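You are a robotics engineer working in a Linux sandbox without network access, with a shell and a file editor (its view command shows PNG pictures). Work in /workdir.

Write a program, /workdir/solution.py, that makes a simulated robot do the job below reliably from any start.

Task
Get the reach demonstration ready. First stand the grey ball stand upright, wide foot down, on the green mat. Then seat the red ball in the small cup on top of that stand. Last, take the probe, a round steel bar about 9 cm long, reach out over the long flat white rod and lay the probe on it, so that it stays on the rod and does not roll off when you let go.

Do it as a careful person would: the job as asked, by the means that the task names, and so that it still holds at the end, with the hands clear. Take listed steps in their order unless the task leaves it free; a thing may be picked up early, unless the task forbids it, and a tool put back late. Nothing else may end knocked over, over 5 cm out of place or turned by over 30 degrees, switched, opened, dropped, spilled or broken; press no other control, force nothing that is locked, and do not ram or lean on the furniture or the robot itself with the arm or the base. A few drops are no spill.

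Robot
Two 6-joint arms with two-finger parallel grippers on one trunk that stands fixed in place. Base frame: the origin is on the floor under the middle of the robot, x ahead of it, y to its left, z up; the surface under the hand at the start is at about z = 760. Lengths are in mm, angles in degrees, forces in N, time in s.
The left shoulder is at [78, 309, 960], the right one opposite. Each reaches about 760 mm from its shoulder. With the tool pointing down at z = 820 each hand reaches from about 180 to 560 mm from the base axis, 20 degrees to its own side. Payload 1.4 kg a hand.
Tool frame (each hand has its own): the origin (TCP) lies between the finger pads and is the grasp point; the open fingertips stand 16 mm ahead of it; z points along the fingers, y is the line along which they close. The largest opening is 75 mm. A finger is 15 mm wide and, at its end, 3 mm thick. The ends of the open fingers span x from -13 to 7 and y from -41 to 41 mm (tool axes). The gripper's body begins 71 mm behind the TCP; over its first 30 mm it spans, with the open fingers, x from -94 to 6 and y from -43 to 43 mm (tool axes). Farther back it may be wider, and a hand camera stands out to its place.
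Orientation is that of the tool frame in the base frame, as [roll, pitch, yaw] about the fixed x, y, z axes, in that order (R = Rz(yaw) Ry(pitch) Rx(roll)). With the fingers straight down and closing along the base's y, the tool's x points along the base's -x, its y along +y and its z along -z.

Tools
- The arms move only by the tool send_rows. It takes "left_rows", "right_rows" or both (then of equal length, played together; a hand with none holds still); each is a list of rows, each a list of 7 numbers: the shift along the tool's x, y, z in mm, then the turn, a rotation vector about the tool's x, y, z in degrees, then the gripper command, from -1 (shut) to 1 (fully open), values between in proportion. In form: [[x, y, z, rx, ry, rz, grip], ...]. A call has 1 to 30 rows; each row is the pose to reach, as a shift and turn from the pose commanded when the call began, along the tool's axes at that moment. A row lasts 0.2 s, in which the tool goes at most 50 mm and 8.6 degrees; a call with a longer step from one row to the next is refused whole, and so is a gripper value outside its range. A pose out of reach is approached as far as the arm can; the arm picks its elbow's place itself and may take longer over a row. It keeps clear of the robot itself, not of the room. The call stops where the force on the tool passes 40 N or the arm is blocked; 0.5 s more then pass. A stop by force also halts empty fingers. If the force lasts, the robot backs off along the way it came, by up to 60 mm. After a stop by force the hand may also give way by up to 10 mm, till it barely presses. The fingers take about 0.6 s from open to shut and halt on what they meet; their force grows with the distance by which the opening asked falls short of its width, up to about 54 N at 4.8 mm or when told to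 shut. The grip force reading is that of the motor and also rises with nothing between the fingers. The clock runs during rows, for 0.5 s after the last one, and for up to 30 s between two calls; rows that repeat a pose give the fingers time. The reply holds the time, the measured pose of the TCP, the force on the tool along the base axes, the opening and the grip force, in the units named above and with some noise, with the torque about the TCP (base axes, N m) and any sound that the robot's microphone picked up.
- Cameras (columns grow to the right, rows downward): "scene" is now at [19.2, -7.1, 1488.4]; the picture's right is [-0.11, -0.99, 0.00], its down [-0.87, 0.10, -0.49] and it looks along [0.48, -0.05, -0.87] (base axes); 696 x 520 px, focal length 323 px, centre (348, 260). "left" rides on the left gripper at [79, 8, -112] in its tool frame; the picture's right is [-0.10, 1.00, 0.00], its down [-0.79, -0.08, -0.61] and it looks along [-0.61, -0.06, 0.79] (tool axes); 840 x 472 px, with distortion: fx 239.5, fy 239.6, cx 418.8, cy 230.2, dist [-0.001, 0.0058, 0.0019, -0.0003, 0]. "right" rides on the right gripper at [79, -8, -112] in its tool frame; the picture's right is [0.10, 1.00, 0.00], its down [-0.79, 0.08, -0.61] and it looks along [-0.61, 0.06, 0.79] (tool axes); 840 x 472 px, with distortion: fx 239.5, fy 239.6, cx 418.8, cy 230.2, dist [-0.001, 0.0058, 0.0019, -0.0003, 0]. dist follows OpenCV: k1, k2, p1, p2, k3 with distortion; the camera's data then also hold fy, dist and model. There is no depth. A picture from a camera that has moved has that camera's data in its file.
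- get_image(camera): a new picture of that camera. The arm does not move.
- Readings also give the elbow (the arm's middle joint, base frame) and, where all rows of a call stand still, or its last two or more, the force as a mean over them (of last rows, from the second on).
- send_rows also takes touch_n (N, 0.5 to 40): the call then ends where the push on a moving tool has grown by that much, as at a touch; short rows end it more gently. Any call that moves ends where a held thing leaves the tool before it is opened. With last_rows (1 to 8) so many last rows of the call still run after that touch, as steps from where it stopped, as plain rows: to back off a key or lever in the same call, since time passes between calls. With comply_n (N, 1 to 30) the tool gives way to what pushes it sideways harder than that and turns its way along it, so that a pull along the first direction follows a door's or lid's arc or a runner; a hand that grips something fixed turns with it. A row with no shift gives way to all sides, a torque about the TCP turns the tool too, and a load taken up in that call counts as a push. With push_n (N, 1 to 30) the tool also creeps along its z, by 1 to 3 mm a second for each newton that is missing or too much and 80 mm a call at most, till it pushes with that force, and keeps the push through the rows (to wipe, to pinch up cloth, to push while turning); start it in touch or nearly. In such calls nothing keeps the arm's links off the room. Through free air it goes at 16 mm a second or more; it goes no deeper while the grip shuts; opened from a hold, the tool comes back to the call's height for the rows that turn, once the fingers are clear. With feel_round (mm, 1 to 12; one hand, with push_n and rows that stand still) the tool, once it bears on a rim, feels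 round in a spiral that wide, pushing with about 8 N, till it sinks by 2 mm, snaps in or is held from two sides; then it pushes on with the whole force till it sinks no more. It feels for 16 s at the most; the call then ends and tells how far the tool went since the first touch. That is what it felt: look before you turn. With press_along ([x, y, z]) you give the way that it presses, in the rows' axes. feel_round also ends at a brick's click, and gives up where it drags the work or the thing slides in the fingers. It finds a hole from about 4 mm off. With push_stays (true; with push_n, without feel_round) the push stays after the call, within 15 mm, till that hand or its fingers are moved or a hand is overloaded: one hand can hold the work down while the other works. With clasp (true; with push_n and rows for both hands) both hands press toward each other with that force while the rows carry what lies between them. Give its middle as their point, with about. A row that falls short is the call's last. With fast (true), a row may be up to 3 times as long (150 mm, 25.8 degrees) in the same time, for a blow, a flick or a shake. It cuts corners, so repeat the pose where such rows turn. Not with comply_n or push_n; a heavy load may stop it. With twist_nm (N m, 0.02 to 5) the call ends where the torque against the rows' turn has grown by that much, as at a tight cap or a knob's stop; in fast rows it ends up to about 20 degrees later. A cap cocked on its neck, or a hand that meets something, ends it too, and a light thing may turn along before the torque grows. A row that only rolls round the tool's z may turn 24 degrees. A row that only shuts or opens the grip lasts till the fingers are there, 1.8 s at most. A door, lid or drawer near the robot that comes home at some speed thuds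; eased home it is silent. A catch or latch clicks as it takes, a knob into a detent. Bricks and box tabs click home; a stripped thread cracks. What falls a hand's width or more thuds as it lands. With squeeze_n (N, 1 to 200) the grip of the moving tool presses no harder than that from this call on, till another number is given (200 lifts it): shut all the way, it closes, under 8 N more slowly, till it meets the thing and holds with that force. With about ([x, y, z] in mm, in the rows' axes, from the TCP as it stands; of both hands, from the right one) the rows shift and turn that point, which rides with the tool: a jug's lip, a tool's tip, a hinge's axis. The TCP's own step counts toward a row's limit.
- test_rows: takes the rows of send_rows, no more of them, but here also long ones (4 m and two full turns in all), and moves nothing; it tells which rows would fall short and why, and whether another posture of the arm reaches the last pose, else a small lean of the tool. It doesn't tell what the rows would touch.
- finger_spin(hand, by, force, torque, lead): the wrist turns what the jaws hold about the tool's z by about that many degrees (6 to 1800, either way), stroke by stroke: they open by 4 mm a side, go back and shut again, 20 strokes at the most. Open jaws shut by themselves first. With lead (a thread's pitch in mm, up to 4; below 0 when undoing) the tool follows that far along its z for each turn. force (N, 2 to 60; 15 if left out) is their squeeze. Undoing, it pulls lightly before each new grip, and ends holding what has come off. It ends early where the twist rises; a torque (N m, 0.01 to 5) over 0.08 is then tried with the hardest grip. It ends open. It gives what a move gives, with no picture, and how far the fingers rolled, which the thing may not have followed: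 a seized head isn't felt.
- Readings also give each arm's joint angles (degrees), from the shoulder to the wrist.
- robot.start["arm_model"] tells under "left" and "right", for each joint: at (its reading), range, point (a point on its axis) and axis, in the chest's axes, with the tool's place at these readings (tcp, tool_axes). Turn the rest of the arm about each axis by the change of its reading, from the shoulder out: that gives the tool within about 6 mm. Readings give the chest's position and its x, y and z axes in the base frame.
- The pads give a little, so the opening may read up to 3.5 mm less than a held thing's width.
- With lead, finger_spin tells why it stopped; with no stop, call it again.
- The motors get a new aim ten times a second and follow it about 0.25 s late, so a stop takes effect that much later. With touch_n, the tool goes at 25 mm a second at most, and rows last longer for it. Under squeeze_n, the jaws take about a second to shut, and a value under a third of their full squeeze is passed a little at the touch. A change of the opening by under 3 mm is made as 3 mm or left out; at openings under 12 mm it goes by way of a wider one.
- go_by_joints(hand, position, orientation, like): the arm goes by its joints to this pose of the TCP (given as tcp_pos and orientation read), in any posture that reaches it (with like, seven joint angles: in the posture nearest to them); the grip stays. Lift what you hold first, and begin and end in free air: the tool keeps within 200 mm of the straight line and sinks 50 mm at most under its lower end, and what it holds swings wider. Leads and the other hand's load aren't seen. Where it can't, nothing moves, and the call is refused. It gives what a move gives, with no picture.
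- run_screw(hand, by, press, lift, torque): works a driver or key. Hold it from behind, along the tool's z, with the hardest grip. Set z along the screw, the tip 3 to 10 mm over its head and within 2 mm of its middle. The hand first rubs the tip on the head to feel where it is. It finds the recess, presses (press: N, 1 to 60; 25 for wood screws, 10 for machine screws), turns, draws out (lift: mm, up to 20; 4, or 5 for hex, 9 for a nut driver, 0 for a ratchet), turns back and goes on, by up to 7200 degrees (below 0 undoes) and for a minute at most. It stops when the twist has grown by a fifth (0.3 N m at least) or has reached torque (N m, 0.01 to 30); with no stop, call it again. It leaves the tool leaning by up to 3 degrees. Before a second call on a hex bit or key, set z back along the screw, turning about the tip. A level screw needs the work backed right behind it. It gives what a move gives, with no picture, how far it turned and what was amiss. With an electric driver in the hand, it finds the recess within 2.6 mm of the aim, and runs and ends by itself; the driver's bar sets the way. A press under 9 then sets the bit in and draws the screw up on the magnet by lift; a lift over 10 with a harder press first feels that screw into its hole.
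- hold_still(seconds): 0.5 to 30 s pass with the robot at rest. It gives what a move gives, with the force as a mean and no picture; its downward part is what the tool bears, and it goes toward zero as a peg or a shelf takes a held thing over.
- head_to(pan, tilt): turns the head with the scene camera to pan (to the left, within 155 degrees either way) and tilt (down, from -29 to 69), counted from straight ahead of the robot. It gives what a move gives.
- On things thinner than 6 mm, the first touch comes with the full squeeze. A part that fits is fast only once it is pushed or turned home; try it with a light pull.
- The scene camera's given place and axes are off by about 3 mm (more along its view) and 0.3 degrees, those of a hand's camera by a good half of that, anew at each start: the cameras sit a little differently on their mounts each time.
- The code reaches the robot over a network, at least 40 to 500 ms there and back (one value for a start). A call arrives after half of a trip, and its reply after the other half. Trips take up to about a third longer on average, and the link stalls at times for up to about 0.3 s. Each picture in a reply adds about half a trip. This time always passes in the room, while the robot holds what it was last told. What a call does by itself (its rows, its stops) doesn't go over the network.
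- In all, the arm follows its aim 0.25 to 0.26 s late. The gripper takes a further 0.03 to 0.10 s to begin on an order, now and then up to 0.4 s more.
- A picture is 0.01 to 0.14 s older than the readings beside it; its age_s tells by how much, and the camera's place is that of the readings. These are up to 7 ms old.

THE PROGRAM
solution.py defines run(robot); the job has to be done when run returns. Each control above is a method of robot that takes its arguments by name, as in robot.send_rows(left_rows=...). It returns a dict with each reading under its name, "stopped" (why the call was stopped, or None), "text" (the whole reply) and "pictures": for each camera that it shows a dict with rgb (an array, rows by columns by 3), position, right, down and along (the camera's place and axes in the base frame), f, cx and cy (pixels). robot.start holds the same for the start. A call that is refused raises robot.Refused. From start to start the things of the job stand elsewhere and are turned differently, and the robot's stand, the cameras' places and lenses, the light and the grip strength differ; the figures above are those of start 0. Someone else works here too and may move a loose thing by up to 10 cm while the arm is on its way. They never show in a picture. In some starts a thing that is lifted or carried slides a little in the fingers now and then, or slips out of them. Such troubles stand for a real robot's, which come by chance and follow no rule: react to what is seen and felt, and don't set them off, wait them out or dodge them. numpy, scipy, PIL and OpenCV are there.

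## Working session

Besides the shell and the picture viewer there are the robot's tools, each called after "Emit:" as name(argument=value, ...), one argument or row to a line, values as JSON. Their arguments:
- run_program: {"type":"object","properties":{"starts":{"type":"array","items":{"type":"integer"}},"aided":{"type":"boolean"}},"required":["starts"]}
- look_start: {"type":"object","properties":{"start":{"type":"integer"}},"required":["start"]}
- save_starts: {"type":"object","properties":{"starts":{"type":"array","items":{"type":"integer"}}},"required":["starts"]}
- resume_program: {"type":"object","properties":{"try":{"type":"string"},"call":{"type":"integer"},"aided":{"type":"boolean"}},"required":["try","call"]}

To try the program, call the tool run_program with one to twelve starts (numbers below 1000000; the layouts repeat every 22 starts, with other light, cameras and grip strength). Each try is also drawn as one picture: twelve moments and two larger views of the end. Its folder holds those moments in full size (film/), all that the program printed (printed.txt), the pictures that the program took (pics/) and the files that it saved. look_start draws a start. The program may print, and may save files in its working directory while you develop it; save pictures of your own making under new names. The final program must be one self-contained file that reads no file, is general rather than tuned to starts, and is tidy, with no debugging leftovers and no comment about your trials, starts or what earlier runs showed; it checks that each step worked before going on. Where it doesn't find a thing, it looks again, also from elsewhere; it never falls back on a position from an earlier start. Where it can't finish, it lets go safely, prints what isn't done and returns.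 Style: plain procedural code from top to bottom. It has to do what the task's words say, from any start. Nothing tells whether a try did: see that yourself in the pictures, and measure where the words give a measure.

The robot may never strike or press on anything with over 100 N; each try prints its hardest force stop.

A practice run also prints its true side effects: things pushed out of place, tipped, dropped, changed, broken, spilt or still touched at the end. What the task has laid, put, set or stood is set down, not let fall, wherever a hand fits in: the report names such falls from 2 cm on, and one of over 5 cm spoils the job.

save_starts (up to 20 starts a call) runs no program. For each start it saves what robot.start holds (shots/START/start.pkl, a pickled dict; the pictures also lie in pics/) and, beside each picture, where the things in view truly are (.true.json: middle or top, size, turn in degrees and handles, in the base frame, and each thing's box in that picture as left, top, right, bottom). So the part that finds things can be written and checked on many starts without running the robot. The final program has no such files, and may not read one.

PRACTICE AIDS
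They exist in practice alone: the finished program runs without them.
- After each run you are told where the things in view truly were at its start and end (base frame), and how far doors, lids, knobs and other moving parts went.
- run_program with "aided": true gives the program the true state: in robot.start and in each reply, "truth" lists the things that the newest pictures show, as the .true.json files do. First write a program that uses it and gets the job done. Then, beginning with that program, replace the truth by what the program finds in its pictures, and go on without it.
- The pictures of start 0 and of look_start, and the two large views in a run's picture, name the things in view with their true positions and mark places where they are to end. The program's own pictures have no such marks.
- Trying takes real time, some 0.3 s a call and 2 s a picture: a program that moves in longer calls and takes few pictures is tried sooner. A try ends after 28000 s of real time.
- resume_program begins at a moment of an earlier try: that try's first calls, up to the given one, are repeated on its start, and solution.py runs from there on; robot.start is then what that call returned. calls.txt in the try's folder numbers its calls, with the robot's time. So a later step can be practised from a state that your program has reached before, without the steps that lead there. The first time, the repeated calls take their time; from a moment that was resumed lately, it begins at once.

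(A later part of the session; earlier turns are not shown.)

Emit:
run_program(
  starts=[100,101,102,103,104,105,106,107,108,109,110,111],
)

```text
start 100: the program ran to its end; ended at 220 s after 149 calls; force stops 0; side effects: none; picture: runs/022_start100/film.png
truly, at the start (base frame, mm): grey ball stand middle [389.0, 150.0, 793.0], turned -90.0 degrees; green grid mat middle [636.0, 10.0, 761.0], turned -90.0 degrees; red ball middle [465.0, -57.0, 775.0], turned 30.0 degrees; ball stand cup top [387.0, 150.0, 819.0], turned -90.0 degrees; steel probe middle [509.0, -212.0, 768.0], turned 170.0 degrees; white rod middle [270.0, -76.0, 764.0], turned 106.0 degrees; paper letter x middle [498.0, 237.0, 762.0], turned -90.0 degrees; esc key middle [407.0, -449.0, 793.0], slid to -0.0 (shut 0.0, open 3.0); media web key middle [435.0, -440.0, 793.0], slid to -0.0 (shut 0.0, open 1.0); grave key middle [387.0, -459.0, 791.0], slid to -0.0 (shut 0.0, open 3.0); tab key middle [372.0, -472.0, 790.0], slid to -0.0 (shut 0.0, open 3.0); media mail key middle [443.0, -457.0, 793.0], slid to -0.0 (shut 0.0, open 1.0); caps key middle [356.0, -482.0, 788.0], slid to -0.0 (shut 0.0, open 3.0); one key middle [396.0, -476.0, 791.0], slid to -0.0 (shut 0.0, open 3.0); shift key middle [342.0, -495.0, 787.0], slid to -0.0 (shut 0.0, open 3.0); ctrl key middle [321.0, -497.0, 785.0], slid to -0.0 (shut 0.0, open 3.0)
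truly, at the end (base frame, mm): grey ball stand middle [472.0, 106.0, 794.0], turned -74.0 degrees; green grid mat middle [636.0, 10.0, 761.0], turned -90.0 degrees; red ball middle [472.0, 106.0, 834.0], turned 31.0 degrees; ball stand cup top [472.0, 106.0, 820.0], turned -74.0 degrees; steel probe middle [271.0, -83.0, 770.0], turned -74.0 degrees; white rod middle [270.0, -76.0, 764.0], turned 106.0 degrees; ctrl key middle [321.0, -497.0, 785.0], slid to -0.0 (shut 0.0, open 3.0); fn key middle [333.0, -521.0, 785.0], slid to -0.0 (shut 0.0, open 3.0); shift key middle [342.0, -495.0, 787.0], slid to -0.0 (shut 0.0, open 3.0); alt key middle [344.0, -542.0, 785.0], slid to -0.0 (shut 0.0, open 3.0); letter z key middle [355.0, -523.0, 787.0], slid to -0.0 (shut 0.0, open 3.0); caps key middle [356.0, -482.0, 788.0], slid to -0.0 (shut 0.0, open 3.0); letter x key middle [364.0, -540.0, 787.0], slid to -0.0 (shut 0.0, open 3.0); letter a key middle [368.0, -506.0, 788.0], slid to -0.0 (shut 0.0, open 3.0); tab key middle [372.0, -472.0, 790.0], slid to -0.0 (shut 0.0, open 3.0); letter s key middle [377.0, -523.0, 788.0], slid to -0.0 (shut 0.0, open 3.0)
truly, parts that move: esc key slides from 0 (shut) to 3 (open) mm: -0 at the start, -0 to -0 on the way, -0 at the end; media web key slides from 0 (shut) to 1 (open) mm: -0 at the start, -0 to -0 on the way, -0 at the end; grave key slides from 0 (shut) to 3 (open) mm: -0 at the start, -0 to -0 on the way, -0 at the end; tab key slides from 0 (shut) to 3 (open) mm: -0 at the start, -0 to -0 on the way, -0 at the end; media mail key slides from 0 (shut) to 1 (open) mm: -0 at the start, -0 to -0 on the way, -0 at the end; caps key slides from 0 (shut) to 3 (open) mm: -0 at the start, -0 to -0 on the way, -0 at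 the end; one key slides from 0 (shut) to 3 (open) mm: -0 at the start, -0 to -0 on the way, -0 at the end; shift key slides from 0 (shut) to 3 (open) mm: -0 at the start, -0 to -0 on the way, -0 at the end
Done: stand on the mat, ball in the cup, probe on the rod

start 101: the program ran to its end; ended at 261 s after 163 calls; force stops 0; side effects: none; picture: runs/022_start101/film.png
truly, at the start (base frame, mm): grey ball stand middle [439.0, 200.0, 793.0], turned -90.0 degrees; green grid mat middle [686.0, 60.0, 761.0], turned -90.0 degrees; red ball middle [613.0, 148.0, 775.0], turned -119.0 degrees; ball stand cup top [437.0, 200.0, 819.0], turned -90.0 degrees; steel probe middle [422.0, -298.0, 768.0], turned 147.0 degrees; white rod middle [295.0, 19.0, 764.0], turned 91.0 degrees; paper letter x middle [548.0, 287.0, 762.0], turned -90.0 degrees; esc key middle [457.0, -399.0, 793.0], slid to -0.0 (shut 0.0, open 3.0); grave key middle [437.0, -409.0, 791.0], slid to -0.0 (shut 0.0, open 3.0); media web key middle [485.0, -390.0, 793.0], slid to -0.0 (shut 0.0, open 1.0); tab key middle [422.0, -422.0, 790.0], slid to -0.0 (shut 0.0, open 3.0); caps key middle [406.0, -432.0, 788.0], slid to -0.0 (shut 0.0, open 3.0); ctrl key middle [371.0, -447.0, 785.0], slid to -0.0 (shut 0.0, open 3.0); shift key middle [392.0, -445.0, 787.0], slid to -0.0 (shut 0.0, open 3.0); one key middle [446.0, -426.0, 791.0], slid to -0.0 (shut 0.0, open 3.0); media mail key middle [493.0, -407.0, 793.0], slid to -0.0 (shut 0.0, open 1.0)
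truly, at the end (base frame, mm): grey ball stand middle [508.0, 37.0, 794.0], turned -105.0 degrees; green grid mat middle [686.0, 60.0, 761.0], turned -90.0 degrees; red ball middle [508.0, 37.0, 834.0], turned -133.0 degrees; ball stand cup top [508.0, 37.0, 820.0], turned -105.0 degrees; steel probe middle [284.0, 8.0, 770.0], turned -89.0 degrees; white rod middle [294.0, 19.0, 764.0], turned 91.0 degrees; ctrl key middle [371.0, -447.0, 785.0], slid to -0.0 (shut 0.0, open 3.0); fn key middle [383.0, -471.0, 785.0], slid to -0.0 (shut 0.0, open 3.0); alt key middle [394.0, -492.0, 785.0], slid to -0.0 (shut 0.0, open 3.0); shift key middle [392.0, -445.0, 787.0], slid to -0.0 (shut 0.0, open 3.0); letter z key middle [405.0, -473.0, 787.0], slid to -0.0 (shut 0.0, open 3.0); caps key middle [406.0, -432.0, 788.0], slid to -0.0 (shut 0.0, open 3.0); letter x key middle [414.0, -490.0, 787.0], slid to -0.0 (shut 0.0, open 3.0); letter a key middle [418.0, -456.0, 788.0], slid to -0.0 (shut 0.0, open 3.0); letter c key middle [423.0, -507.0, 787.0], slid to -0.0 (shut 0.0, open 3.0); letter s key middle [427.0, -473.0, 788.0], slid to -0.0 (shut 0.0, open 3.0)
truly, parts that move: esc key slides from 0 (shut) to 3 (open) mm: -0 at the start, -0 to -0 on the way, -0 at the end; grave key slides from 0 (shut) to 3 (open) mm: -0 at the start, -0 to -0 on the way, -0 at the end; media web key slides from 0 (shut) to 1 (open) mm: -0 at the start, -0 to -0 on the way, -0 at the end; tab key slides from 0 (shut) to 3 (open) mm: -0 at the start, -0 to -0 on the way, -0 at the end; caps key slides from 0 (shut) to 3 (open) mm: -0 at the start, -0 to -0 on the way, -0 at the end; ctrl key slides from 0 (shut) to 3 (open) mm: -0 at the start, -0 to -0 on the way, -0 at the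 end; shift key slides from 0 (shut) to 3 (open) mm: -0 at the start, -0 to -0 on the way, -0 at the end; one key slides from 0 (shut) to 3 (open) mm: -0 at the start, -0 to -0 on the way, -0 at the end
Done: stand on the mat, ball in the cup, probe on the rod

start 102: the program ran to its end; ended at 261 s after 163 calls; force stops 0; side effects: none; picture: runs/022_start102/film.png
truly, at the start (base frame, mm): grey ball stand middle [389.0, 150.0, 793.0], turned -90.0 degrees; green grid mat middle [636.0, 10.0, 761.0], turned -90.0 degrees; red ball middle [449.0, 132.0, 775.0], turned -56.0 degrees; ball stand cup top [387.0, 150.0, 819.0], turned -90.0 degrees; steel probe middle [414.0, -189.0, 768.0], turned -165.0 degrees; white rod middle [281.0, 3.0, 764.0], turned -96.0 degrees; paper letter x middle [497.0, 237.0, 762.0], turned -90.0 degrees; aluminium profile post middle [678.0, -163.0, 840.0], turned -88.0 degrees; media web key middle [435.0, -440.0, 793.0], slid to -0.0 (shut 0.0, open 1.0); esc key middle [407.0, -449.0, 793.0], slid to -0.0 (shut 0.0, open 3.0); blue ball middle [611.0, 440.0, 777.0], turned -90.0 degrees; grave key middle [387.0, -459.0, 791.0], slid to -0.0 (shut 0.0, open 3.0); tab key middle [372.0, -472.0, 790.0], slid to -0.0 (shut 0.0, open 3.0); media mail key middle [444.0, -457.0, 793.0], slid to -0.0 (shut 0.0, open 1.0); one key middle [396.0, -476.0, 791.0], slid to -0.0 (shut 0.0, open 3.0); yellow ball middle [603.0, 480.0, 777.0], turned -90.0 degrees
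truly, at the end (base frame, mm): grey ball stand middle [458.0, 6.0, 794.0], turned -90.0 degrees; green grid mat middle [636.0, 10.0, 761.0], turned -90.0 degrees; red ball middle [458.0, 6.0, 834.0], turned -74.0 degrees; ball stand cup top [458.0, 6.0, 820.0], turned -90.0 degrees; steel probe middle [284.0, 38.0, 770.0], turned -96.0 degrees; white rod middle [281.0, 3.0, 764.0], turned -96.0 degrees; ctrl key middle [322.0, -497.0, 785.0], slid to -0.0 (shut 0.0, open 3.0); fn key middle [333.0, -521.0, 785.0], slid to -0.0 (shut 0.0, open 3.0); shift key middle [342.0, -495.0, 787.0], slid to -0.0 (shut 0.0, open 3.0); alt key middle [344.0, -542.0, 785.0], slid to -0.0 (shut 0.0, open 3.0); caps key middle [356.0, -482.0, 788.0], slid to -0.0 (shut 0.0, open 3.0); letter z key middle [356.0, -523.0, 787.0], slid to -0.0 (shut 0.0, open 3.0); letter a key middle [368.0, -506.0, 788.0], slid to -0.0 (shut 0.0, open 3.0); letter x key middle [364.0, -540.0, 787.0], slid to -0.0 (shut 0.0, open 3.0); tab key middle [372.0, -472.0, 790.0], slid to -0.0 (shut 0.0, open 3.0); letter s key middle [377.0, -523.0, 788.0], slid to -0.0 (shut 0.0, open 3.0)
truly, parts that move: media web key slides from 0 (shut) to 1 (open) mm: -0 at the start, -0 to -0 on the way, -0 at the end; esc key slides from 0 (shut) to 3 (open) mm: -0 at the start, -0 to -0 on the way, -0 at the end; grave key slides from 0 (shut) to 3 (open) mm: -0 at the start, -0 to -0 on the way, -0 at the end; tab key slides from 0 (shut) to 3 (open) mm: -0 at the start, -0 to -0 on the way, -0 at the end; media mail key slides from 0 (shut) to 1 (open) mm: -0 at the start, -0 to -0 on the way, -0 at the end; one key slides from 0 (shut) to 3 (open) mm: -0 at the start, -0 to -0 on the way, -0 at the end;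 caps key slides from 0 (shut) to 3 (open) mm: -0 at the start, -0 to -0 on the way, -0 at the end; ctrl key slides from 0 (shut) to 3 (open) mm: -0 at the start, -0 to -0 on the way, -0 at the end
Done: stand on the mat, ball in the cup, probe on the rod

start 103: the program ran to its end; ended at 238 s after 168 calls; force stops 0; side effects: none; picture: runs/022_start103/film.png
truly, at the start (base frame, mm): grey ball stand middle [389.0, 300.0, 793.0], turned -90.0 degrees; green grid mat middle [636.0, 160.0, 761.0], turned -90.0 degrees; red ball middle [449.0, 159.0, 775.0], turned -10.0 degrees; ball stand cup top [387.0, 300.0, 819.0], turned -90.0 degrees; steel probe middle [600.0, -173.0, 768.0], turned 91.0 degrees; white rod middle [251.0, 107.0, 764.0], turned 86.0 degrees; paper letter x middle [497.0, 387.0, 762.0], turned -90.0 degrees; esc key middle [407.0, -299.0, 793.0], slid to -0.0 (shut 0.0, open 3.0); grave key middle [387.0, -309.0, 791.0], slid to -0.0 (shut 0.0, open 3.0); media web key middle [435.0, -290.0, 793.0], slid to -0.0 (shut 0.0, open 1.0); tab key middle [372.0, -322.0, 790.0], slid to -0.0 (shut 0.0, open 3.0); caps key middle [356.0, -332.0, 788.0], slid to -0.0 (shut 0.0, open 3.0); one key middle [396.0, -326.0, 791.0], slid to -0.0 (shut 0.0, open 3.0); media mail key middle [444.0, -307.0, 793.0], slid to -0.0 (shut 0.0, open 1.0); ctrl key middle [322.0, -347.0, 785.0], slid to -0.0 (shut 0.0, open 3.0); shift key middle [342.0, -345.0, 787.0], slid to -0.0 (shut 0.0, open 3.0)
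truly, at the end (base frame, mm): grey ball stand middle [529.0, 255.0, 794.0], turned -56.0 degrees; green grid mat middle [636.0, 160.0, 761.0], turned -90.0 degrees; red ball middle [529.0, 255.0, 834.0], turned 19.0 degrees; ball stand cup top [529.0, 255.0, 820.0], turned -56.0 degrees; steel probe middle [251.0, 98.0, 770.0], turned 86.0 degrees; white rod middle [251.0, 107.0, 764.0], turned 86.0 degrees; alt key middle [344.0, -392.0, 785.0], slid to -0.0 (shut 0.0, open 3.0); fn key middle [333.0, -371.0, 785.0], slid to -0.0 (shut 0.0, open 3.0); space key middle [379.0, -462.0, 785.0], slid to -0.0 (shut 0.0, open 3.0); letter c key middle [373.0, -407.0, 787.0], slid to -0.0 (shut 0.0, open 3.0); letter v key middle [381.0, -424.0, 787.0], slid to -0.0 (shut 0.0, open 3.0); letter x key middle [364.0, -390.0, 787.0], slid to -0.0 (shut 0.0, open 3.0); ctrl key middle [322.0, -347.0, 785.0], slid to -0.0 (shut 0.0, open 3.0); letter b key middle [390.0, -441.0, 787.0], slid to -0.0 (shut 0.0, open 3.0); letter z key middle [356.0, -373.0, 787.0], slid to -0.0 (shut 0.0, open 3.0); letter n key middle [398.0, -458.0, 787.0], slid to -0.0 (shut 0.0, open 3.0)
truly, parts that move: esc key slides from 0 (shut) to 3 (open) mm: -0 at the start, -0 to -0 on the way, -0 at the end; grave key slides from 0 (shut) to 3 (open) mm: -0 at the start, -0 to -0 on the way, -0 at the end; media web key slides from 0 (shut) to 1 (open) mm: -0 at the start, -0 to -0 on the way, -0 at the end; tab key slides from 0 (shut) to 3 (open) mm: -0 at the start, -0 to -0 on the way, -0 at the end; caps key slides from 0 (shut) to 3 (open) mm: -0 at the start, -0 to -0 on the way, -0 at the end; one key slides from 0 (shut) to 3 (open) mm: -0 at the start, -0 to -0 on the way, -0 at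 the end; media mail key slides from 0 (shut) to 1 (open) mm: -0 at the start, -0 to -0 on the way, -0 at the end; ctrl key slides from 0 (shut) to 3 (open) mm: -0 at the start, -0 to -0 on the way, -0 at the end
Done: stand on the mat, ball in the cup, probe on the rod

start 104: the program ran to its end; ended at 224 s after 154 calls; force stops 0; side effects: none; picture: runs/022_start104/film.png
truly, at the start (base frame, mm): grey ball stand middle [439.0, 100.0, 793.0], turned -90.0 degrees; green grid mat middle [686.0, -40.0, 761.0], turned -90.0 degrees; red ball middle [483.0, -100.0, 775.0], turned -45.0 degrees; ball stand cup top [437.0, 100.0, 819.0], turned -90.0 degrees; steel probe middle [650.0, -365.0, 768.0], turned -173.0 degrees; white rod middle [367.0, -199.0, 764.0], turned 84.0 degrees; esc key middle [457.0, -499.0, 793.0], slid to -0.0 (shut 0.0, open 3.0); grave key middle [437.0, -509.0, 791.0], slid to -0.0 (shut 0.0, open 3.0); media web key middle [485.0, -490.0, 793.0], slid to -0.0 (shut 0.0, open 1.0); tab key middle [422.0, -522.0, 790.0], slid to -0.0 (shut 0.0, open 3.0); caps key middle [406.0, -532.0, 788.0], slid to -0.0 (shut 0.0, open 3.0); one key middle [446.0, -526.0, 791.0], slid to -0.0 (shut 0.0, open 3.0); ctrl key middle [371.0, -547.0, 785.0], slid to -0.0 (shut 0.0, open 3.0); shift key middle [392.0, -545.0, 787.0], slid to -0.0 (shut 0.0, open 3.0); media mail key middle [493.0, -507.0, 793.0], slid to -0.0 (shut 0.0, open 1.0); letter q key middle [433.0, -543.0, 790.0], slid to -0.0 (shut 0.0, open 3.0)
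truly, at the end (base frame, mm): grey ball stand middle [506.0, 34.0, 794.0], turned -92.0 degrees; green grid mat middle [686.0, -40.0, 761.0], turned -90.0 degrees; red ball middle [506.0, 34.0, 834.0], turned -46.0 degrees; ball stand cup top [506.0, 34.0, 820.0], turned -92.0 degrees; steel probe middle [358.0, -176.0, 770.0], turned -96.0 degrees; white rod middle [365.0, -199.0, 764.0], turned 84.0 degrees; ctrl key middle [371.0, -547.0, 785.0], slid to -0.0 (shut 0.0, open 3.0); fn key middle [383.0, -571.0, 785.0], slid to -0.0 (shut 0.0, open 3.0); shift key middle [392.0, -545.0, 787.0], slid to -0.0 (shut 0.0, open 3.0); caps key middle [406.0, -532.0, 788.0], slid to -0.0 (shut 0.0, open 3.0); alt key middle [394.0, -592.0, 785.0], slid to -0.0 (shut 0.0, open 3.0); letter z key middle [405.0, -573.0, 787.0], slid to -0.0 (shut 0.0, open 3.0); tab key middle [422.0, -522.0, 790.0], slid to -0.0 (shut 0.0, open 3.0); letter a key middle [418.0, -556.0, 788.0], slid to -0.0 (shut 0.0, open 3.0); letter x key middle [414.0, -590.0, 787.0], slid to -0.0 (shut 0.0, open 3.0); letter q key middle [433.0, -543.0, 790.0], slid to -0.0 (shut 0.0, open 3.0)
truly, parts that move: esc key slides from 0 (shut) to 3 (open) mm: -0 at the start, -0 to -0 on the way, -0 at the end; grave key slides from 0 (shut) to 3 (open) mm: -0 at the start, -0 to -0 on the way, -0 at the end; media web key slides from 0 (shut) to 1 (open) mm: -0 at the start, -0 to -0 on the way, -0 at the end; tab key slides from 0 (shut) to 3 (open) mm: -0 at the start, -0 to -0 on the way, -0 at the end; caps key slides from 0 (shut) to 3 (open) mm: -0 at the start, -0 to -0 on the way, -0 at the end; one key slides from 0 (shut) to 3 (open) mm: -0 at the start, -0 to -0 on the way, -0 at the end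; ctrl key slides from 0 (shut) to 3 (open) mm: -0 at the start, -0 to -0 on the way, -0 at the end; shift key slides from 0 (shut) to 3 (open) mm: -0 at the start, -0 to -0 on the way, -0 at the end
Done: stand on the mat, ball in the cup, probe on the rod

start 105: the program ran to its end; ended at 231 s after 157 calls; force stops 0; side effects: none; picture: runs/022_start105/film.png
truly, at the start (base frame, mm): grey ball stand middle [240.0, 452.0, 793.0], turned -45.0 degrees; green grid mat middle [513.0, 528.0, 761.0], turned -45.0 degrees; red ball middle [435.0, 432.0, 775.0], turned -11.0 degrees; ball stand cup top [238.0, 450.0, 819.0], turned -45.0 degrees; steel probe middle [621.0, 255.0, 768.0], turned -4.0 degrees; white rod middle [322.0, 244.0, 764.0], turned -49.0 degrees; paper letter x middle [255.0, 590.0, 762.0], turned -45.0 degrees; black notched shim middle [511.0, 580.0, 764.0], turned -45.0 degrees; aluminium profile post middle [666.0, 435.0, 840.0], turned -43.0 degrees; ctrl key middle [650.0, -54.0, 785.0], slid to -0.0 (shut 0.0, open 3.0); black notched shim middle [570.0, 639.0, 764.0], turned -45.0 degrees; caps key middle [664.0, -18.0, 788.0], slid to -0.0 (shut 0.0, open 3.0); shift key middle [662.0, -38.0, 787.0], slid to -0.0 (shut 0.0, open 3.0); esc key middle [676.0, 41.0, 793.0], slid to -0.0 (shut 0.0, open 3.0)
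truly, at the end (base frame, mm): grey ball stand middle [395.0, 547.0, 794.0], turned -15.0 degrees; green grid mat middle [513.0, 528.0, 761.0], turned -45.0 degrees; red ball middle [395.0, 547.0, 834.0], turned 18.0 degrees; ball stand cup top [395.0, 547.0, 820.0], turned -15.0 degrees; steel probe middle [354.0, 203.0, 770.0], turned -48.0 degrees; white rod middle [323.0, 244.0, 764.0], turned -49.0 degrees; paper letter x middle [255.0, 590.0, 762.0], turned -45.0 degrees
truly, parts that move: ctrl key slides from 0 (shut) to 3 (open) mm: -0 at the start, -0 to -0 on the way, -0 at the end; caps key slides from 0 (shut) to 3 (open) mm: -0 at the start, -0 to -0 on the way, -0 at the end; shift key slides from 0 (shut) to 3 (open) mm: -0 at the start, -0 to -0 on the way, -0 at the end; esc key slides from 0 (shut) to 3 (open) mm: -0 at the start, -0 to -0 on the way, -0 at the end; media web key slides from 0 (shut) to 1 (open) mm: -0 at the start, -0 to -0 on the way, -0 at the end; fn key slides from 0 (shut) to 3 (open) mm: -0 at the start, -0 to -0 on the way, -0 at the end; alt key slides from 0 (shut) to 3 (open) mm: -0 at the start, -0 to -0 on the way, -0 at the end; letter z key slides from 0 (shut) to 3 (open) mm: -0 at the start, -0 to -0 on the way, -0 at the end
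Done: stand on the mat, ball in the cup, probe on the rod

start 106: the program ran to its end; ended at 319 s after 188 calls; force stops 0; side effects: none; picture: runs/022_start106/film.png
truly, at the start (base frame, mm): grey ball stand middle [439.0, 150.0, 793.0], turned -90.0 degrees; green grid mat middle [686.0, 10.0, 761.0], turned -90.0 degrees; red ball middle [582.0, 104.0, 775.0], turned -164.0 degrees; ball stand cup top [437.0, 150.0, 819.0], turned -90.0 degrees; steel probe middle [630.0, -252.0, 768.0], turned 74.0 degrees; white rod middle [380.0, -100.0, 764.0], turned -90.0 degrees; paper letter x middle [548.0, 237.0, 762.0], turned -90.0 degrees; esc key middle [457.0, -449.0, 793.0], slid to -0.0 (shut 0.0, open 3.0); grave key middle [437.0, -459.0, 791.0], slid to -0.0 (shut 0.0, open 3.0); media web key middle [485.0, -440.0, 793.0], slid to -0.0 (shut 0.0, open 1.0); tab key middle [422.0, -472.0, 790.0], slid to -0.0 (shut 0.0, open 3.0); caps key middle [406.0, -482.0, 788.0], slid to -0.0 (shut 0.0, open 3.0); one key middle [446.0, -476.0, 791.0], slid to -0.0 (shut 0.0, open 3.0); ctrl key middle [371.0, -497.0, 785.0], slid to -0.0 (shut 0.0, open 3.0); shift key middle [392.0, -495.0, 787.0], slid to -0.0 (shut 0.0, open 3.0); media mail key middle [493.0, -457.0, 793.0], slid to -0.0 (shut 0.0, open 1.0)
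truly, at the end (base frame, mm): grey ball stand middle [509.0, 6.0, 794.0], turned -90.0 degrees; green grid mat middle [686.0, 10.0, 761.0], turned -90.0 degrees; red ball middle [509.0, 6.0, 834.0], turned -164.0 degrees; ball stand cup top [509.0, 6.0, 820.0], turned -90.0 degrees; steel probe middle [377.0, -70.0, 770.0], turned 90.0 degrees; white rod middle [380.0, -100.0, 764.0], turned -90.0 degrees; ctrl key middle [371.0, -497.0, 785.0], slid to -0.0 (shut 0.0, open 3.0); fn key middle [383.0, -521.0, 785.0], slid to -0.0 (shut 0.0, open 3.0); shift key middle [392.0, -495.0, 787.0], slid to -0.0 (shut 0.0, open 3.0); alt key middle [394.0, -542.0, 785.0], slid to -0.0 (shut 0.0, open 3.0); caps key middle [406.0, -482.0, 788.0], slid to -0.0 (shut 0.0, open 3.0); letter z key middle [405.0, -523.0, 787.0], slid to -0.0 (shut 0.0, open 3.0); letter x key middle [414.0, -540.0, 787.0], slid to -0.0 (shut 0.0, open 3.0); letter a key middle [418.0, -506.0, 788.0], slid to -0.0 (shut 0.0, open 3.0); tab key middle [422.0, -472.0, 790.0], slid to -0.0 (shut 0.0, open 3.0); letter s key middle [427.0, -523.0, 788.0], slid to -0.0 (shut 0.0, open 3.0)
truly, parts that move: esc key slides from 0 (shut) to 3 (open) mm: -0 at the start, -0 to -0 on the way, -0 at the end; grave key slides from 0 (shut) to 3 (open) mm: -0 at the start, -0 to -0 on the way, -0 at the end; media web key slides from 0 (shut) to 1 (open) mm: -0 at the start, -0 to -0 on the way, -0 at the end; tab key slides from 0 (shut) to 3 (open) mm: -0 at the start, -0 to -0 on the way, -0 at the end; caps key slides from 0 (shut) to 3 (open) mm: -0 at the start, -0 to -0 on the way, -0 at the end; one key slides from 0 (shut) to 3 (open) mm: -0 at the start, -0 to -0 on the way, -0 at the end; ctrl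 key slides from 0 (shut) to 3 (open) mm: -0 at the start, -0 to -0 on the way, -0 at the end; shift key slides from 0 (shut) to 3 (open) mm: -0 at the start, -0 to -0 on the way, -0 at the end
Done: stand on the mat, ball in the cup, probe on the rod

start 107: the program ran to its end; ended at 213 s after 136 calls; force stops 0; side effects: none; picture: runs/022_start107/film.png
truly, at the start (base frame, mm): grey ball stand middle [204.0, 487.0, 793.0], turned -45.0 degrees; green grid mat middle [478.0, 563.0, 761.0], turned -45.0 degrees; red ball middle [310.0, 507.0, 775.0], turned 70.0 degrees; steel probe middle [530.0, 177.0, 768.0], turned -16.0 degrees; white rod middle [331.0, 222.0, 764.0], turned 124.0 degrees; paper letter x middle [220.0, 625.0, 762.0], turned -45.0 degrees; black notched shim middle [476.0, 616.0, 764.0], turned -45.0 degrees; aluminium profile post middle [631.0, 470.0, 840.0], turned -43.0 degrees; black notched shim middle [535.0, 675.0, 764.0], turned -45.0 degrees; ctrl key middle [614.0, -18.0, 785.0], slid to -0.0 (shut 0.0, open 3.0); shift key middle [627.0, -2.0, 787.0], slid to -0.0 (shut 0.0, open 3.0); caps key middle [629.0, 17.0, 788.0], slid to -0.0 (shut 0.0, open 3.0); tab key middle [632.0, 36.0, 790.0], slid to -0.0 (shut 0.0, open 3.0); grave key middle [634.0, 55.0, 791.0], slid to -0.0 (shut 0.0, open 3.0); fn key middle [639.0, -26.0, 785.0], slid to -0.0 (shut 0.0, open 3.0); esc key middle [641.0, 76.0, 793.0], slid to -0.0 (shut 0.0, open 3.0)
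truly, at the end (base frame, mm): grey ball stand middle [409.0, 376.0, 794.0], turned -30.0 degrees; green grid mat middle [478.0, 563.0, 761.0], turned -45.0 degrees; red ball middle [409.0, 376.0, 834.0], turned 91.0 degrees; ball stand cup top [409.0, 376.0, 820.0], turned -30.0 degrees; steel probe middle [333.0, 212.0, 770.0], turned -57.0 degrees; white rod middle [331.0, 222.0, 764.0], turned 124.0 degrees; paper letter x middle [220.0, 625.0, 762.0], turned -45.0 degrees; black ball tray middle [120.0, 870.0, 771.0], turned -41.0 degrees
truly, parts that move: ctrl key slides from 0 (shut) to 3 (open) mm: -0 at the start, -0 to -0 on the way, -0 at the end; shift key slides from 0 (shut) to 3 (open) mm: -0 at the start, -0 to -0 on the way, -0 at the end; caps key slides from 0 (shut) to 3 (open) mm: -0 at the start, -0 to -0 on the way, -0 at the end; tab key slides from 0 (shut) to 3 (open) mm: -0 at the start, -0 to -0 on the way, -0 at the end; grave key slides from 0 (shut) to 3 (open) mm: -0 at the start, -0 to -0 on the way, -0 at the end; fn key slides from 0 (shut) to 3 (open) mm: -0 at the start, -0 to -0 on the way, -0 at the end; esc key slides from 0 (shut) to 3 (open) mm: -0 at the start, -0 to -0 on the way, -0 at the end; one key slides from 0 (shut) to 3 (open) mm: -0 at the start, -0 to -0 on the way, -0 at the end
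Done: stand on the mat, ball in the cup, probe on the rod

start 108: the program ran to its end; ended at 261 s after 183 calls; force stops 0; side effects: none; picture: runs/022_start108/film.png
truly, at the start (base frame, mm): grey ball stand middle [439.0, 300.0, 793.0], turned -90.0 degrees; green grid mat middle [686.0, 160.0, 761.0], turned -90.0 degrees; red ball middle [513.0, 220.0, 775.0], turned 28.0 degrees; ball stand cup top [437.0, 300.0, 819.0], turned -90.0 degrees; steel probe middle [555.0, -220.0, 768.0], turned 0.0 degrees; white rod middle [373.0, 163.0, 764.0], turned 91.0 degrees; grave key middle [437.0, -309.0, 791.0], slid to -0.0 (shut 0.0, open 3.0); esc key middle [457.0, -299.0, 793.0], slid to -0.0 (shut 0.0, open 3.0); tab key middle [422.0, -322.0, 790.0], slid to -0.0 (shut 0.0, open 3.0); caps key middle [406.0, -332.0, 788.0], slid to -0.0 (shut 0.0, open 3.0); ctrl key middle [371.0, -347.0, 785.0], slid to -0.0 (shut 0.0, open 3.0); shift key middle [392.0, -345.0, 787.0], slid to -0.0 (shut 0.0, open 3.0); media web key middle [485.0, -290.0, 793.0], slid to -0.0 (shut 0.0, open 1.0); one key middle [446.0, -326.0, 791.0], slid to -0.0 (shut 0.0, open 3.0); letter q key middle [433.0, -343.0, 790.0], slid to -0.0 (shut 0.0, open 3.0); paper letter x middle [548.0, 387.0, 762.0], turned -90.0 degrees
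truly, at the end (base frame, mm): grey ball stand middle [630.0, 254.0, 794.0], turned -89.0 degrees; green grid mat middle [686.0, 160.0, 761.0], turned -90.0 degrees; red ball middle [630.0, 254.0, 834.0], turned 16.0 degrees; ball stand cup top [630.0, 254.0, 820.0], turned -89.0 degrees; steel probe middle [376.0, 92.0, 770.0], turned 91.0 degrees; white rod middle [373.0, 163.0, 764.0], turned 91.0 degrees; alt key middle [394.0, -392.0, 785.0], slid to -0.0 (shut 0.0, open 3.0); fn key middle [383.0, -371.0, 785.0], slid to -0.0 (shut 0.0, open 3.0); ctrl key middle [371.0, -347.0, 785.0], slid to -0.0 (shut 0.0, open 3.0); space key middle [429.0, -462.0, 785.0], slid to -0.0 (shut 0.0, open 3.0); letter x key middle [414.0, -390.0, 787.0], slid to -0.0 (shut 0.0, open 3.0); letter z key middle [405.0, -373.0, 787.0], slid to -0.0 (shut 0.0, open 3.0); letter c key middle [423.0, -407.0, 787.0], slid to -0.0 (shut 0.0, open 3.0); shift key middle [392.0, -345.0, 787.0], slid to -0.0 (shut 0.0, open 3.0); letter v key middle [431.0, -424.0, 787.0], slid to -0.0 (shut 0.0, open 3.0); letter b key middle [440.0, -441.0, 787.0], slid to -0.0 (shut 0.0, open 3.0)
truly, parts that move: grave key slides from 0 (shut) to 3 (open) mm: -0 at the start, -0 to -0 on the way, -0 at the end; esc key slides from 0 (shut) to 3 (open) mm: -0 at the start, -0 to -0 on the way, -0 at the end; tab key slides from 0 (shut) to 3 (open) mm: -0 at the start, -0 to -0 on the way, -0 at the end; caps key slides from 0 (shut) to 3 (open) mm: -0 at the start, -0 to -0 on the way, -0 at the end; ctrl key slides from 0 (shut) to 3 (open) mm: -0 at the start, -0 to -0 on the way, -0 at the end; shift key slides from 0 (shut) to 3 (open) mm: -0 at the start, -0 to -0 on the way, -0 at the end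; media web key slides from 0 (shut) to 1 (open) mm: -0 at the start, -0 to -0 on the way, -0 at the end; one key slides from 0 (shut) to 3 (open) mm: -0 at the start, -0 to -0 on the way, -0 at the end
Done: stand on the mat, ball in the cup, probe on the rod

start 109: the program ran to its end; ended at 266 s after 163 calls; force stops 0; side effects: none; picture: runs/022_start109/film.png
truly, at the start (base frame, mm): grey ball stand middle [389.0, 250.0, 793.0], turned -90.0 degrees; green grid mat middle [636.0, 110.0, 761.0], turned -90.0 degrees; red ball middle [575.0, 102.0, 775.0], turned 179.0 degrees; ball stand cup top [387.0, 250.0, 819.0], turned -90.0 degrees; steel probe middle [525.0, -188.0, 768.0], turned -68.0 degrees; white rod middle [212.0, -3.0, 764.0], turned 84.0 degrees; paper letter x middle [498.0, 337.0, 762.0], turned -90.0 degrees; esc key middle [407.0, -349.0, 793.0], slid to -0.0 (shut 0.0, open 3.0); media web key middle [435.0, -340.0, 793.0], slid to -0.0 (shut 0.0, open 1.0); grave key middle [387.0, -359.0, 791.0], slid to -0.0 (shut 0.0, open 3.0); tab key middle [372.0, -372.0, 790.0], slid to -0.0 (shut 0.0, open 3.0); media mail key middle [443.0, -357.0, 793.0], slid to -0.0 (shut 0.0, open 1.0); one key middle [396.0, -376.0, 791.0], slid to -0.0 (shut 0.0, open 3.0); caps key middle [356.0, -382.0, 788.0], slid to -0.0 (shut 0.0, open 3.0); shift key middle [342.0, -395.0, 787.0], slid to -0.0 (shut 0.0, open 3.0); function one key middle [424.0, -383.0, 793.0], slid to -0.0 (shut 0.0, open 3.0)
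truly, at the end (base frame, mm): grey ball stand middle [457.0, 19.0, 794.0], turned -105.0 degrees; green grid mat middle [636.0, 110.0, 761.0], turned -90.0 degrees; red ball middle [457.0, 19.0, 834.0], turned -136.0 degrees; ball stand cup top [457.0, 19.0, 820.0], turned -105.0 degrees; steel probe middle [224.0, 124.0, 770.0], turned -95.0 degrees; white rod middle [211.0, -3.0, 764.0], turned 85.0 degrees; fn key middle [333.0, -421.0, 785.0], slid to -0.0 (shut 0.0, open 3.0); alt key middle [344.0, -442.0, 785.0], slid to -0.0 (shut 0.0, open 3.0); ctrl key middle [321.0, -397.0, 785.0], slid to -0.0 (shut 0.0, open 3.0); letter z key middle [355.0, -423.0, 787.0], slid to -0.0 (shut 0.0, open 3.0); letter x key middle [364.0, -440.0, 787.0], slid to -0.0 (shut 0.0, open 3.0); shift key middle [342.0, -395.0, 787.0], slid to -0.0 (shut 0.0, open 3.0); letter c key middle [373.0, -457.0, 787.0], slid to -0.0 (shut 0.0, open 3.0); letter v key middle [381.0, -474.0, 787.0], slid to -0.0 (shut 0.0, open 3.0); space key middle [379.0, -512.0, 785.0], slid to -0.0 (shut 0.0, open 3.0); letter a key middle [368.0, -406.0, 788.0], slid to -0.0 (shut 0.0, open 3.0)
truly, parts that move: esc key slides from 0 (shut) to 3 (open) mm: -0 at the start, -0 to -0 on the way, -0 at the end; media web key slides from 0 (shut) to 1 (open) mm: -0 at the start, -0 to -0 on the way, -0 at the end; grave key slides from 0 (shut) to 3 (open) mm: -0 at the start, -0 to -0 on the way, -0 at the end; tab key slides from 0 (shut) to 3 (open) mm: -0 at the start, -0 to -0 on the way, -0 at the end; media mail key slides from 0 (shut) to 1 (open) mm: -0 at the start, -0 to -0 on the way, -0 at the end; one key slides from 0 (shut) to 3 (open) mm: -0 at the start, -0 to -0 on the way, -0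 at the end; caps key slides from 0 (shut) to 3 (open) mm: -0 at the start, -0 to -0 on the way, -0 at the end; shift key slides from 0 (shut) to 3 (open) mm: -0 at the start, -0 to -0 on the way, -0 at the end
Done: stand on the mat, ball in the cup, probe on the rod

start 110: the program ran to its end; ended at 245 s after 149 calls; force stops 0; side effects: none; picture: runs/022_start110/film.png
truly, at the start (base frame, mm): grey ball stand middle [439.0, 100.0, 793.0], turned -90.0 degrees; green grid mat middle [686.0, -40.0, 761.0], turned -90.0 degrees; red ball middle [586.0, 14.0, 775.0], turned -124.0 degrees; ball stand cup top [437.0, 100.0, 819.0], turned -90.0 degrees; steel probe middle [539.0, -324.0, 768.0], turned -43.0 degrees; white rod middle [317.0, -149.0, 764.0], turned 99.0 degrees; blue cube middle [570.0, 550.0, 775.0], turned -79.0 degrees; yellow cube middle [590.0, 605.0, 775.0], turned -88.0 degrees; red cube middle [570.0, 660.0, 775.0], turned -97.0 degrees; yellow ball middle [653.0, 430.0, 777.0], turned -90.0 degrees; black ball tray middle [650.0, 430.0, 771.0], turned -86.0 degrees; paper letter x middle [548.0, 187.0, 762.0], turned -90.0 degrees; yellow wiping cloth middle [297.0, 818.0, 761.0], its own corners [[166.0, 935.0, 761.0], [178.0, 696.0, 762.0], [420.0, 706.0, 761.0], [408.0, 945.0, 761.0]], 100% lying open; blue ball middle [661.0, 390.0, 777.0], turned -90.0 degrees
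truly, at the end (base frame, mm): grey ball stand middle [511.0, -89.0, 794.0], turned -86.0 degrees; green grid mat middle [686.0, -40.0, 761.0], turned -90.0 degrees; red ball middle [511.0, -89.0, 834.0], turned -106.0 degrees; ball stand cup top [511.0, -89.0, 820.0], turned -86.0 degrees; steel probe middle [321.0, -186.0, 770.0], turned -81.0 degrees; white rod middle [317.0, -149.0, 764.0], turned 99.0 degrees; ctrl key middle [371.0, -547.0, 785.0], slid to -0.0 (shut 0.0, open 3.0); fn key middle [383.0, -571.0, 785.0], slid to -0.0 (shut 0.0, open 3.0); shift key middle [392.0, -545.0, 787.0], slid to -0.0 (shut 0.0, open 3.0); caps key middle [406.0, -532.0, 788.0], slid to -0.0 (shut 0.0, open 3.0); alt key middle [394.0, -592.0, 785.0], slid to -0.0 (shut 0.0, open 3.0); letter z key middle [405.0, -573.0, 787.0], slid to -0.0 (shut 0.0, open 3.0); tab key middle [422.0, -522.0, 790.0], slid to -0.0 (shut 0.0, open 3.0); letter a key middle [418.0, -556.0, 788.0], slid to -0.0 (shut 0.0, open 3.0); letter x key middle [414.0, -590.0, 787.0], slid to -0.0 (shut 0.0, open 3.0); letter s key middle [427.0, -573.0, 788.0], slid to -0.0 (shut 0.0, open 3.0)
truly, parts that move: ctrl key slides from 0 (shut) to 3 (open) mm: -0 at the start, -0 to -0 on the way, -0 at the end; fn key slides from 0 (shut) to 3 (open) mm: -0 at the start, -0 to -0 on the way, -0 at the end; shift key slides from 0 (shut) to 3 (open) mm: -0 at the start, -0 to -0 on the way, -0 at the end; caps key slides from 0 (shut) to 3 (open) mm: -0 at the start, -0 to -0 on the way, -0 at the end; alt key slides from 0 (shut) to 3 (open) mm: -0 at the start, -0 to -0 on the way, -0 at the end; letter z key slides from 0 (shut) to 3 (open) mm: -0 at the start, -0 to -0 on the way, -0 at the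 end; letter a key slides from 0 (shut) to 3 (open) mm: -0 at the start, -0 to -0 on the way, -0 at the end; tab key slides from 0 (shut) to 3 (open) mm: -0 at the start, -0 to -0 on the way, -0 at the end
Done: stand on the mat, ball in the cup, probe on the rod

start 111: the program ran to its end; ended at 301 s after 181 calls; force stops 0; side effects: none; picture: runs/022_start111/film.png
truly, at the start (base frame, mm): grey ball stand middle [389.0, 200.0, 793.0], turned -90.0 degrees; green grid mat middle [636.0, 60.0, 761.0], turned -90.0 degrees; red ball middle [547.0, 38.0, 775.0], turned 64.0 degrees; ball stand cup top [387.0, 200.0, 819.0], turned -90.0 degrees; steel probe middle [452.0, -170.0, 768.0], turned 41.0 degrees; white rod middle [274.0, -72.0, 764.0], turned -93.0 degrees; paper letter x middle [497.0, 287.0, 762.0], turned -90.0 degrees; esc key middle [407.0, -399.0, 793.0], slid to -0.0 (shut 0.0, open 3.0); media web key middle [435.0, -390.0, 793.0], slid to -0.0 (shut 0.0, open 1.0); grave key middle [387.0, -409.0, 791.0], slid to -0.0 (shut 0.0, open 3.0); tab key middle [372.0, -422.0, 790.0], slid to -0.0 (shut 0.0, open 3.0); media mail key middle [444.0, -407.0, 793.0], slid to -0.0 (shut 0.0, open 1.0); one key middle [396.0, -426.0, 791.0], slid to -0.0 (shut 0.0, open 3.0); caps key middle [356.0, -432.0, 788.0], slid to -0.0 (shut 0.0, open 3.0); shift key middle [342.0, -445.0, 787.0], slid to -0.0 (shut 0.0, open 3.0); function one key middle [424.0, -433.0, 793.0], slid to -0.0 (shut 0.0, open 3.0)
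truly, at the end (base frame, mm): grey ball stand middle [579.0, 157.0, 794.0], turned -90.0 degrees; green grid mat middle [636.0, 60.0, 761.0], turned -90.0 degrees; red ball middle [579.0, 157.0, 834.0], turned 64.0 degrees; ball stand cup top [579.0, 157.0, 820.0], turned -90.0 degrees; steel probe middle [273.0, -48.0, 770.0], turned 87.0 degrees; white rod middle [274.0, -72.0, 764.0], turned -93.0 degrees; ctrl key middle [322.0, -447.0, 785.0], slid to -0.0 (shut 0.0, open 3.0); fn key middle [333.0, -471.0, 785.0], slid to -0.0 (shut 0.0, open 3.0); alt key middle [344.0, -492.0, 785.0], slid to -0.0 (shut 0.0, open 3.0); shift key middle [342.0, -445.0, 787.0], slid to -0.0 (shut 0.0, open 3.0); letter z key middle [356.0, -473.0, 787.0], slid to -0.0 (shut 0.0, open 3.0); letter x key middle [364.0, -490.0, 787.0], slid to -0.0 (shut 0.0, open 3.0); caps key middle [356.0, -432.0, 788.0], slid to -0.0 (shut 0.0, open 3.0); letter a key middle [368.0, -456.0, 788.0], slid to -0.0 (shut 0.0, open 3.0); letter c key middle [373.0, -507.0, 787.0], slid to -0.0 (shut 0.0, open 3.0); letter s key middle [377.0, -473.0, 788.0], slid to -0.0 (shut 0.0, open 3.0)
truly, parts that move: esc key slides from 0 (shut) to 3 (open) mm: -0 at the start, -0 to -0 on the way, -0 at the end; media web key slides from 0 (shut) to 1 (open) mm: -0 at the start, -0 to -0 on the way, -0 at the end; grave key slides from 0 (shut) to 3 (open) mm: -0 at the start, -0 to -0 on the way, -0 at the end; tab key slides from 0 (shut) to 3 (open) mm: -0 at the start, -0 to -0 on the way, -0 at the end; media mail key slides from 0 (shut) to 1 (open) mm: -0 at the start, -0 to -0 on the way, -0 at the end; one key slides from 0 (shut) to 3 (open) mm: -0 at the start, -0 to -0 on the way, -0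 at the end; caps key slides from 0 (shut) to 3 (open) mm: -0 at the start, -0 to -0 on the way, -0 at the end; shift key slides from 0 (shut) to 3 (open) mm: -0 at the start, -0 to -0 on the way, -0 at the end
Done: stand on the mat, ball in the cup, probe on the rod
```

View /workdir/runs/022_start109/film.png

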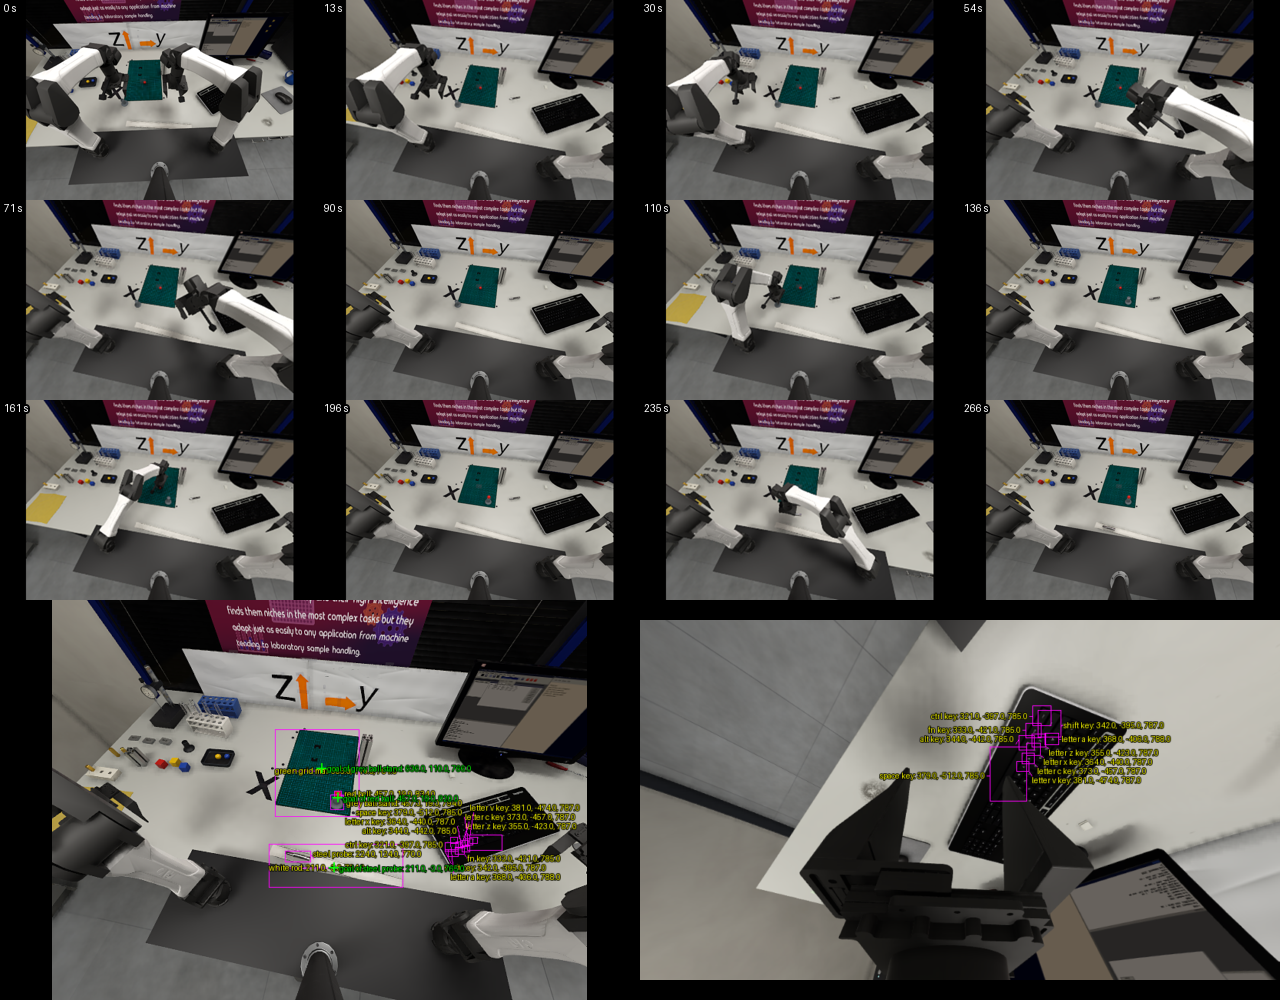

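```bash
cd /workdir; head -12 runs/022_start109/calls.txt | cut -c1-200; echo; grep -h -i -E "stop|left the|thud" runs/022_*/calls.txt | cut -c1-200 | head; ls runs/022_start109/pics | head -4
```

```text
1 1.2 s head_to
2 1.5 s get_image
3 3.6 s go_by_joints
4 5.5 s go_by_joints
5 7.0 s head_to
6 7.2 s get_image
7 9.0 s go_by_joints
8 10.9 s send_rows
9 11.2 s get_image
10 12.7 s go_by_joints
11 14.7 s send_rows
12 14.9 s get_image

000_left.json
000_left.png
000_right.json
000_right.png
```

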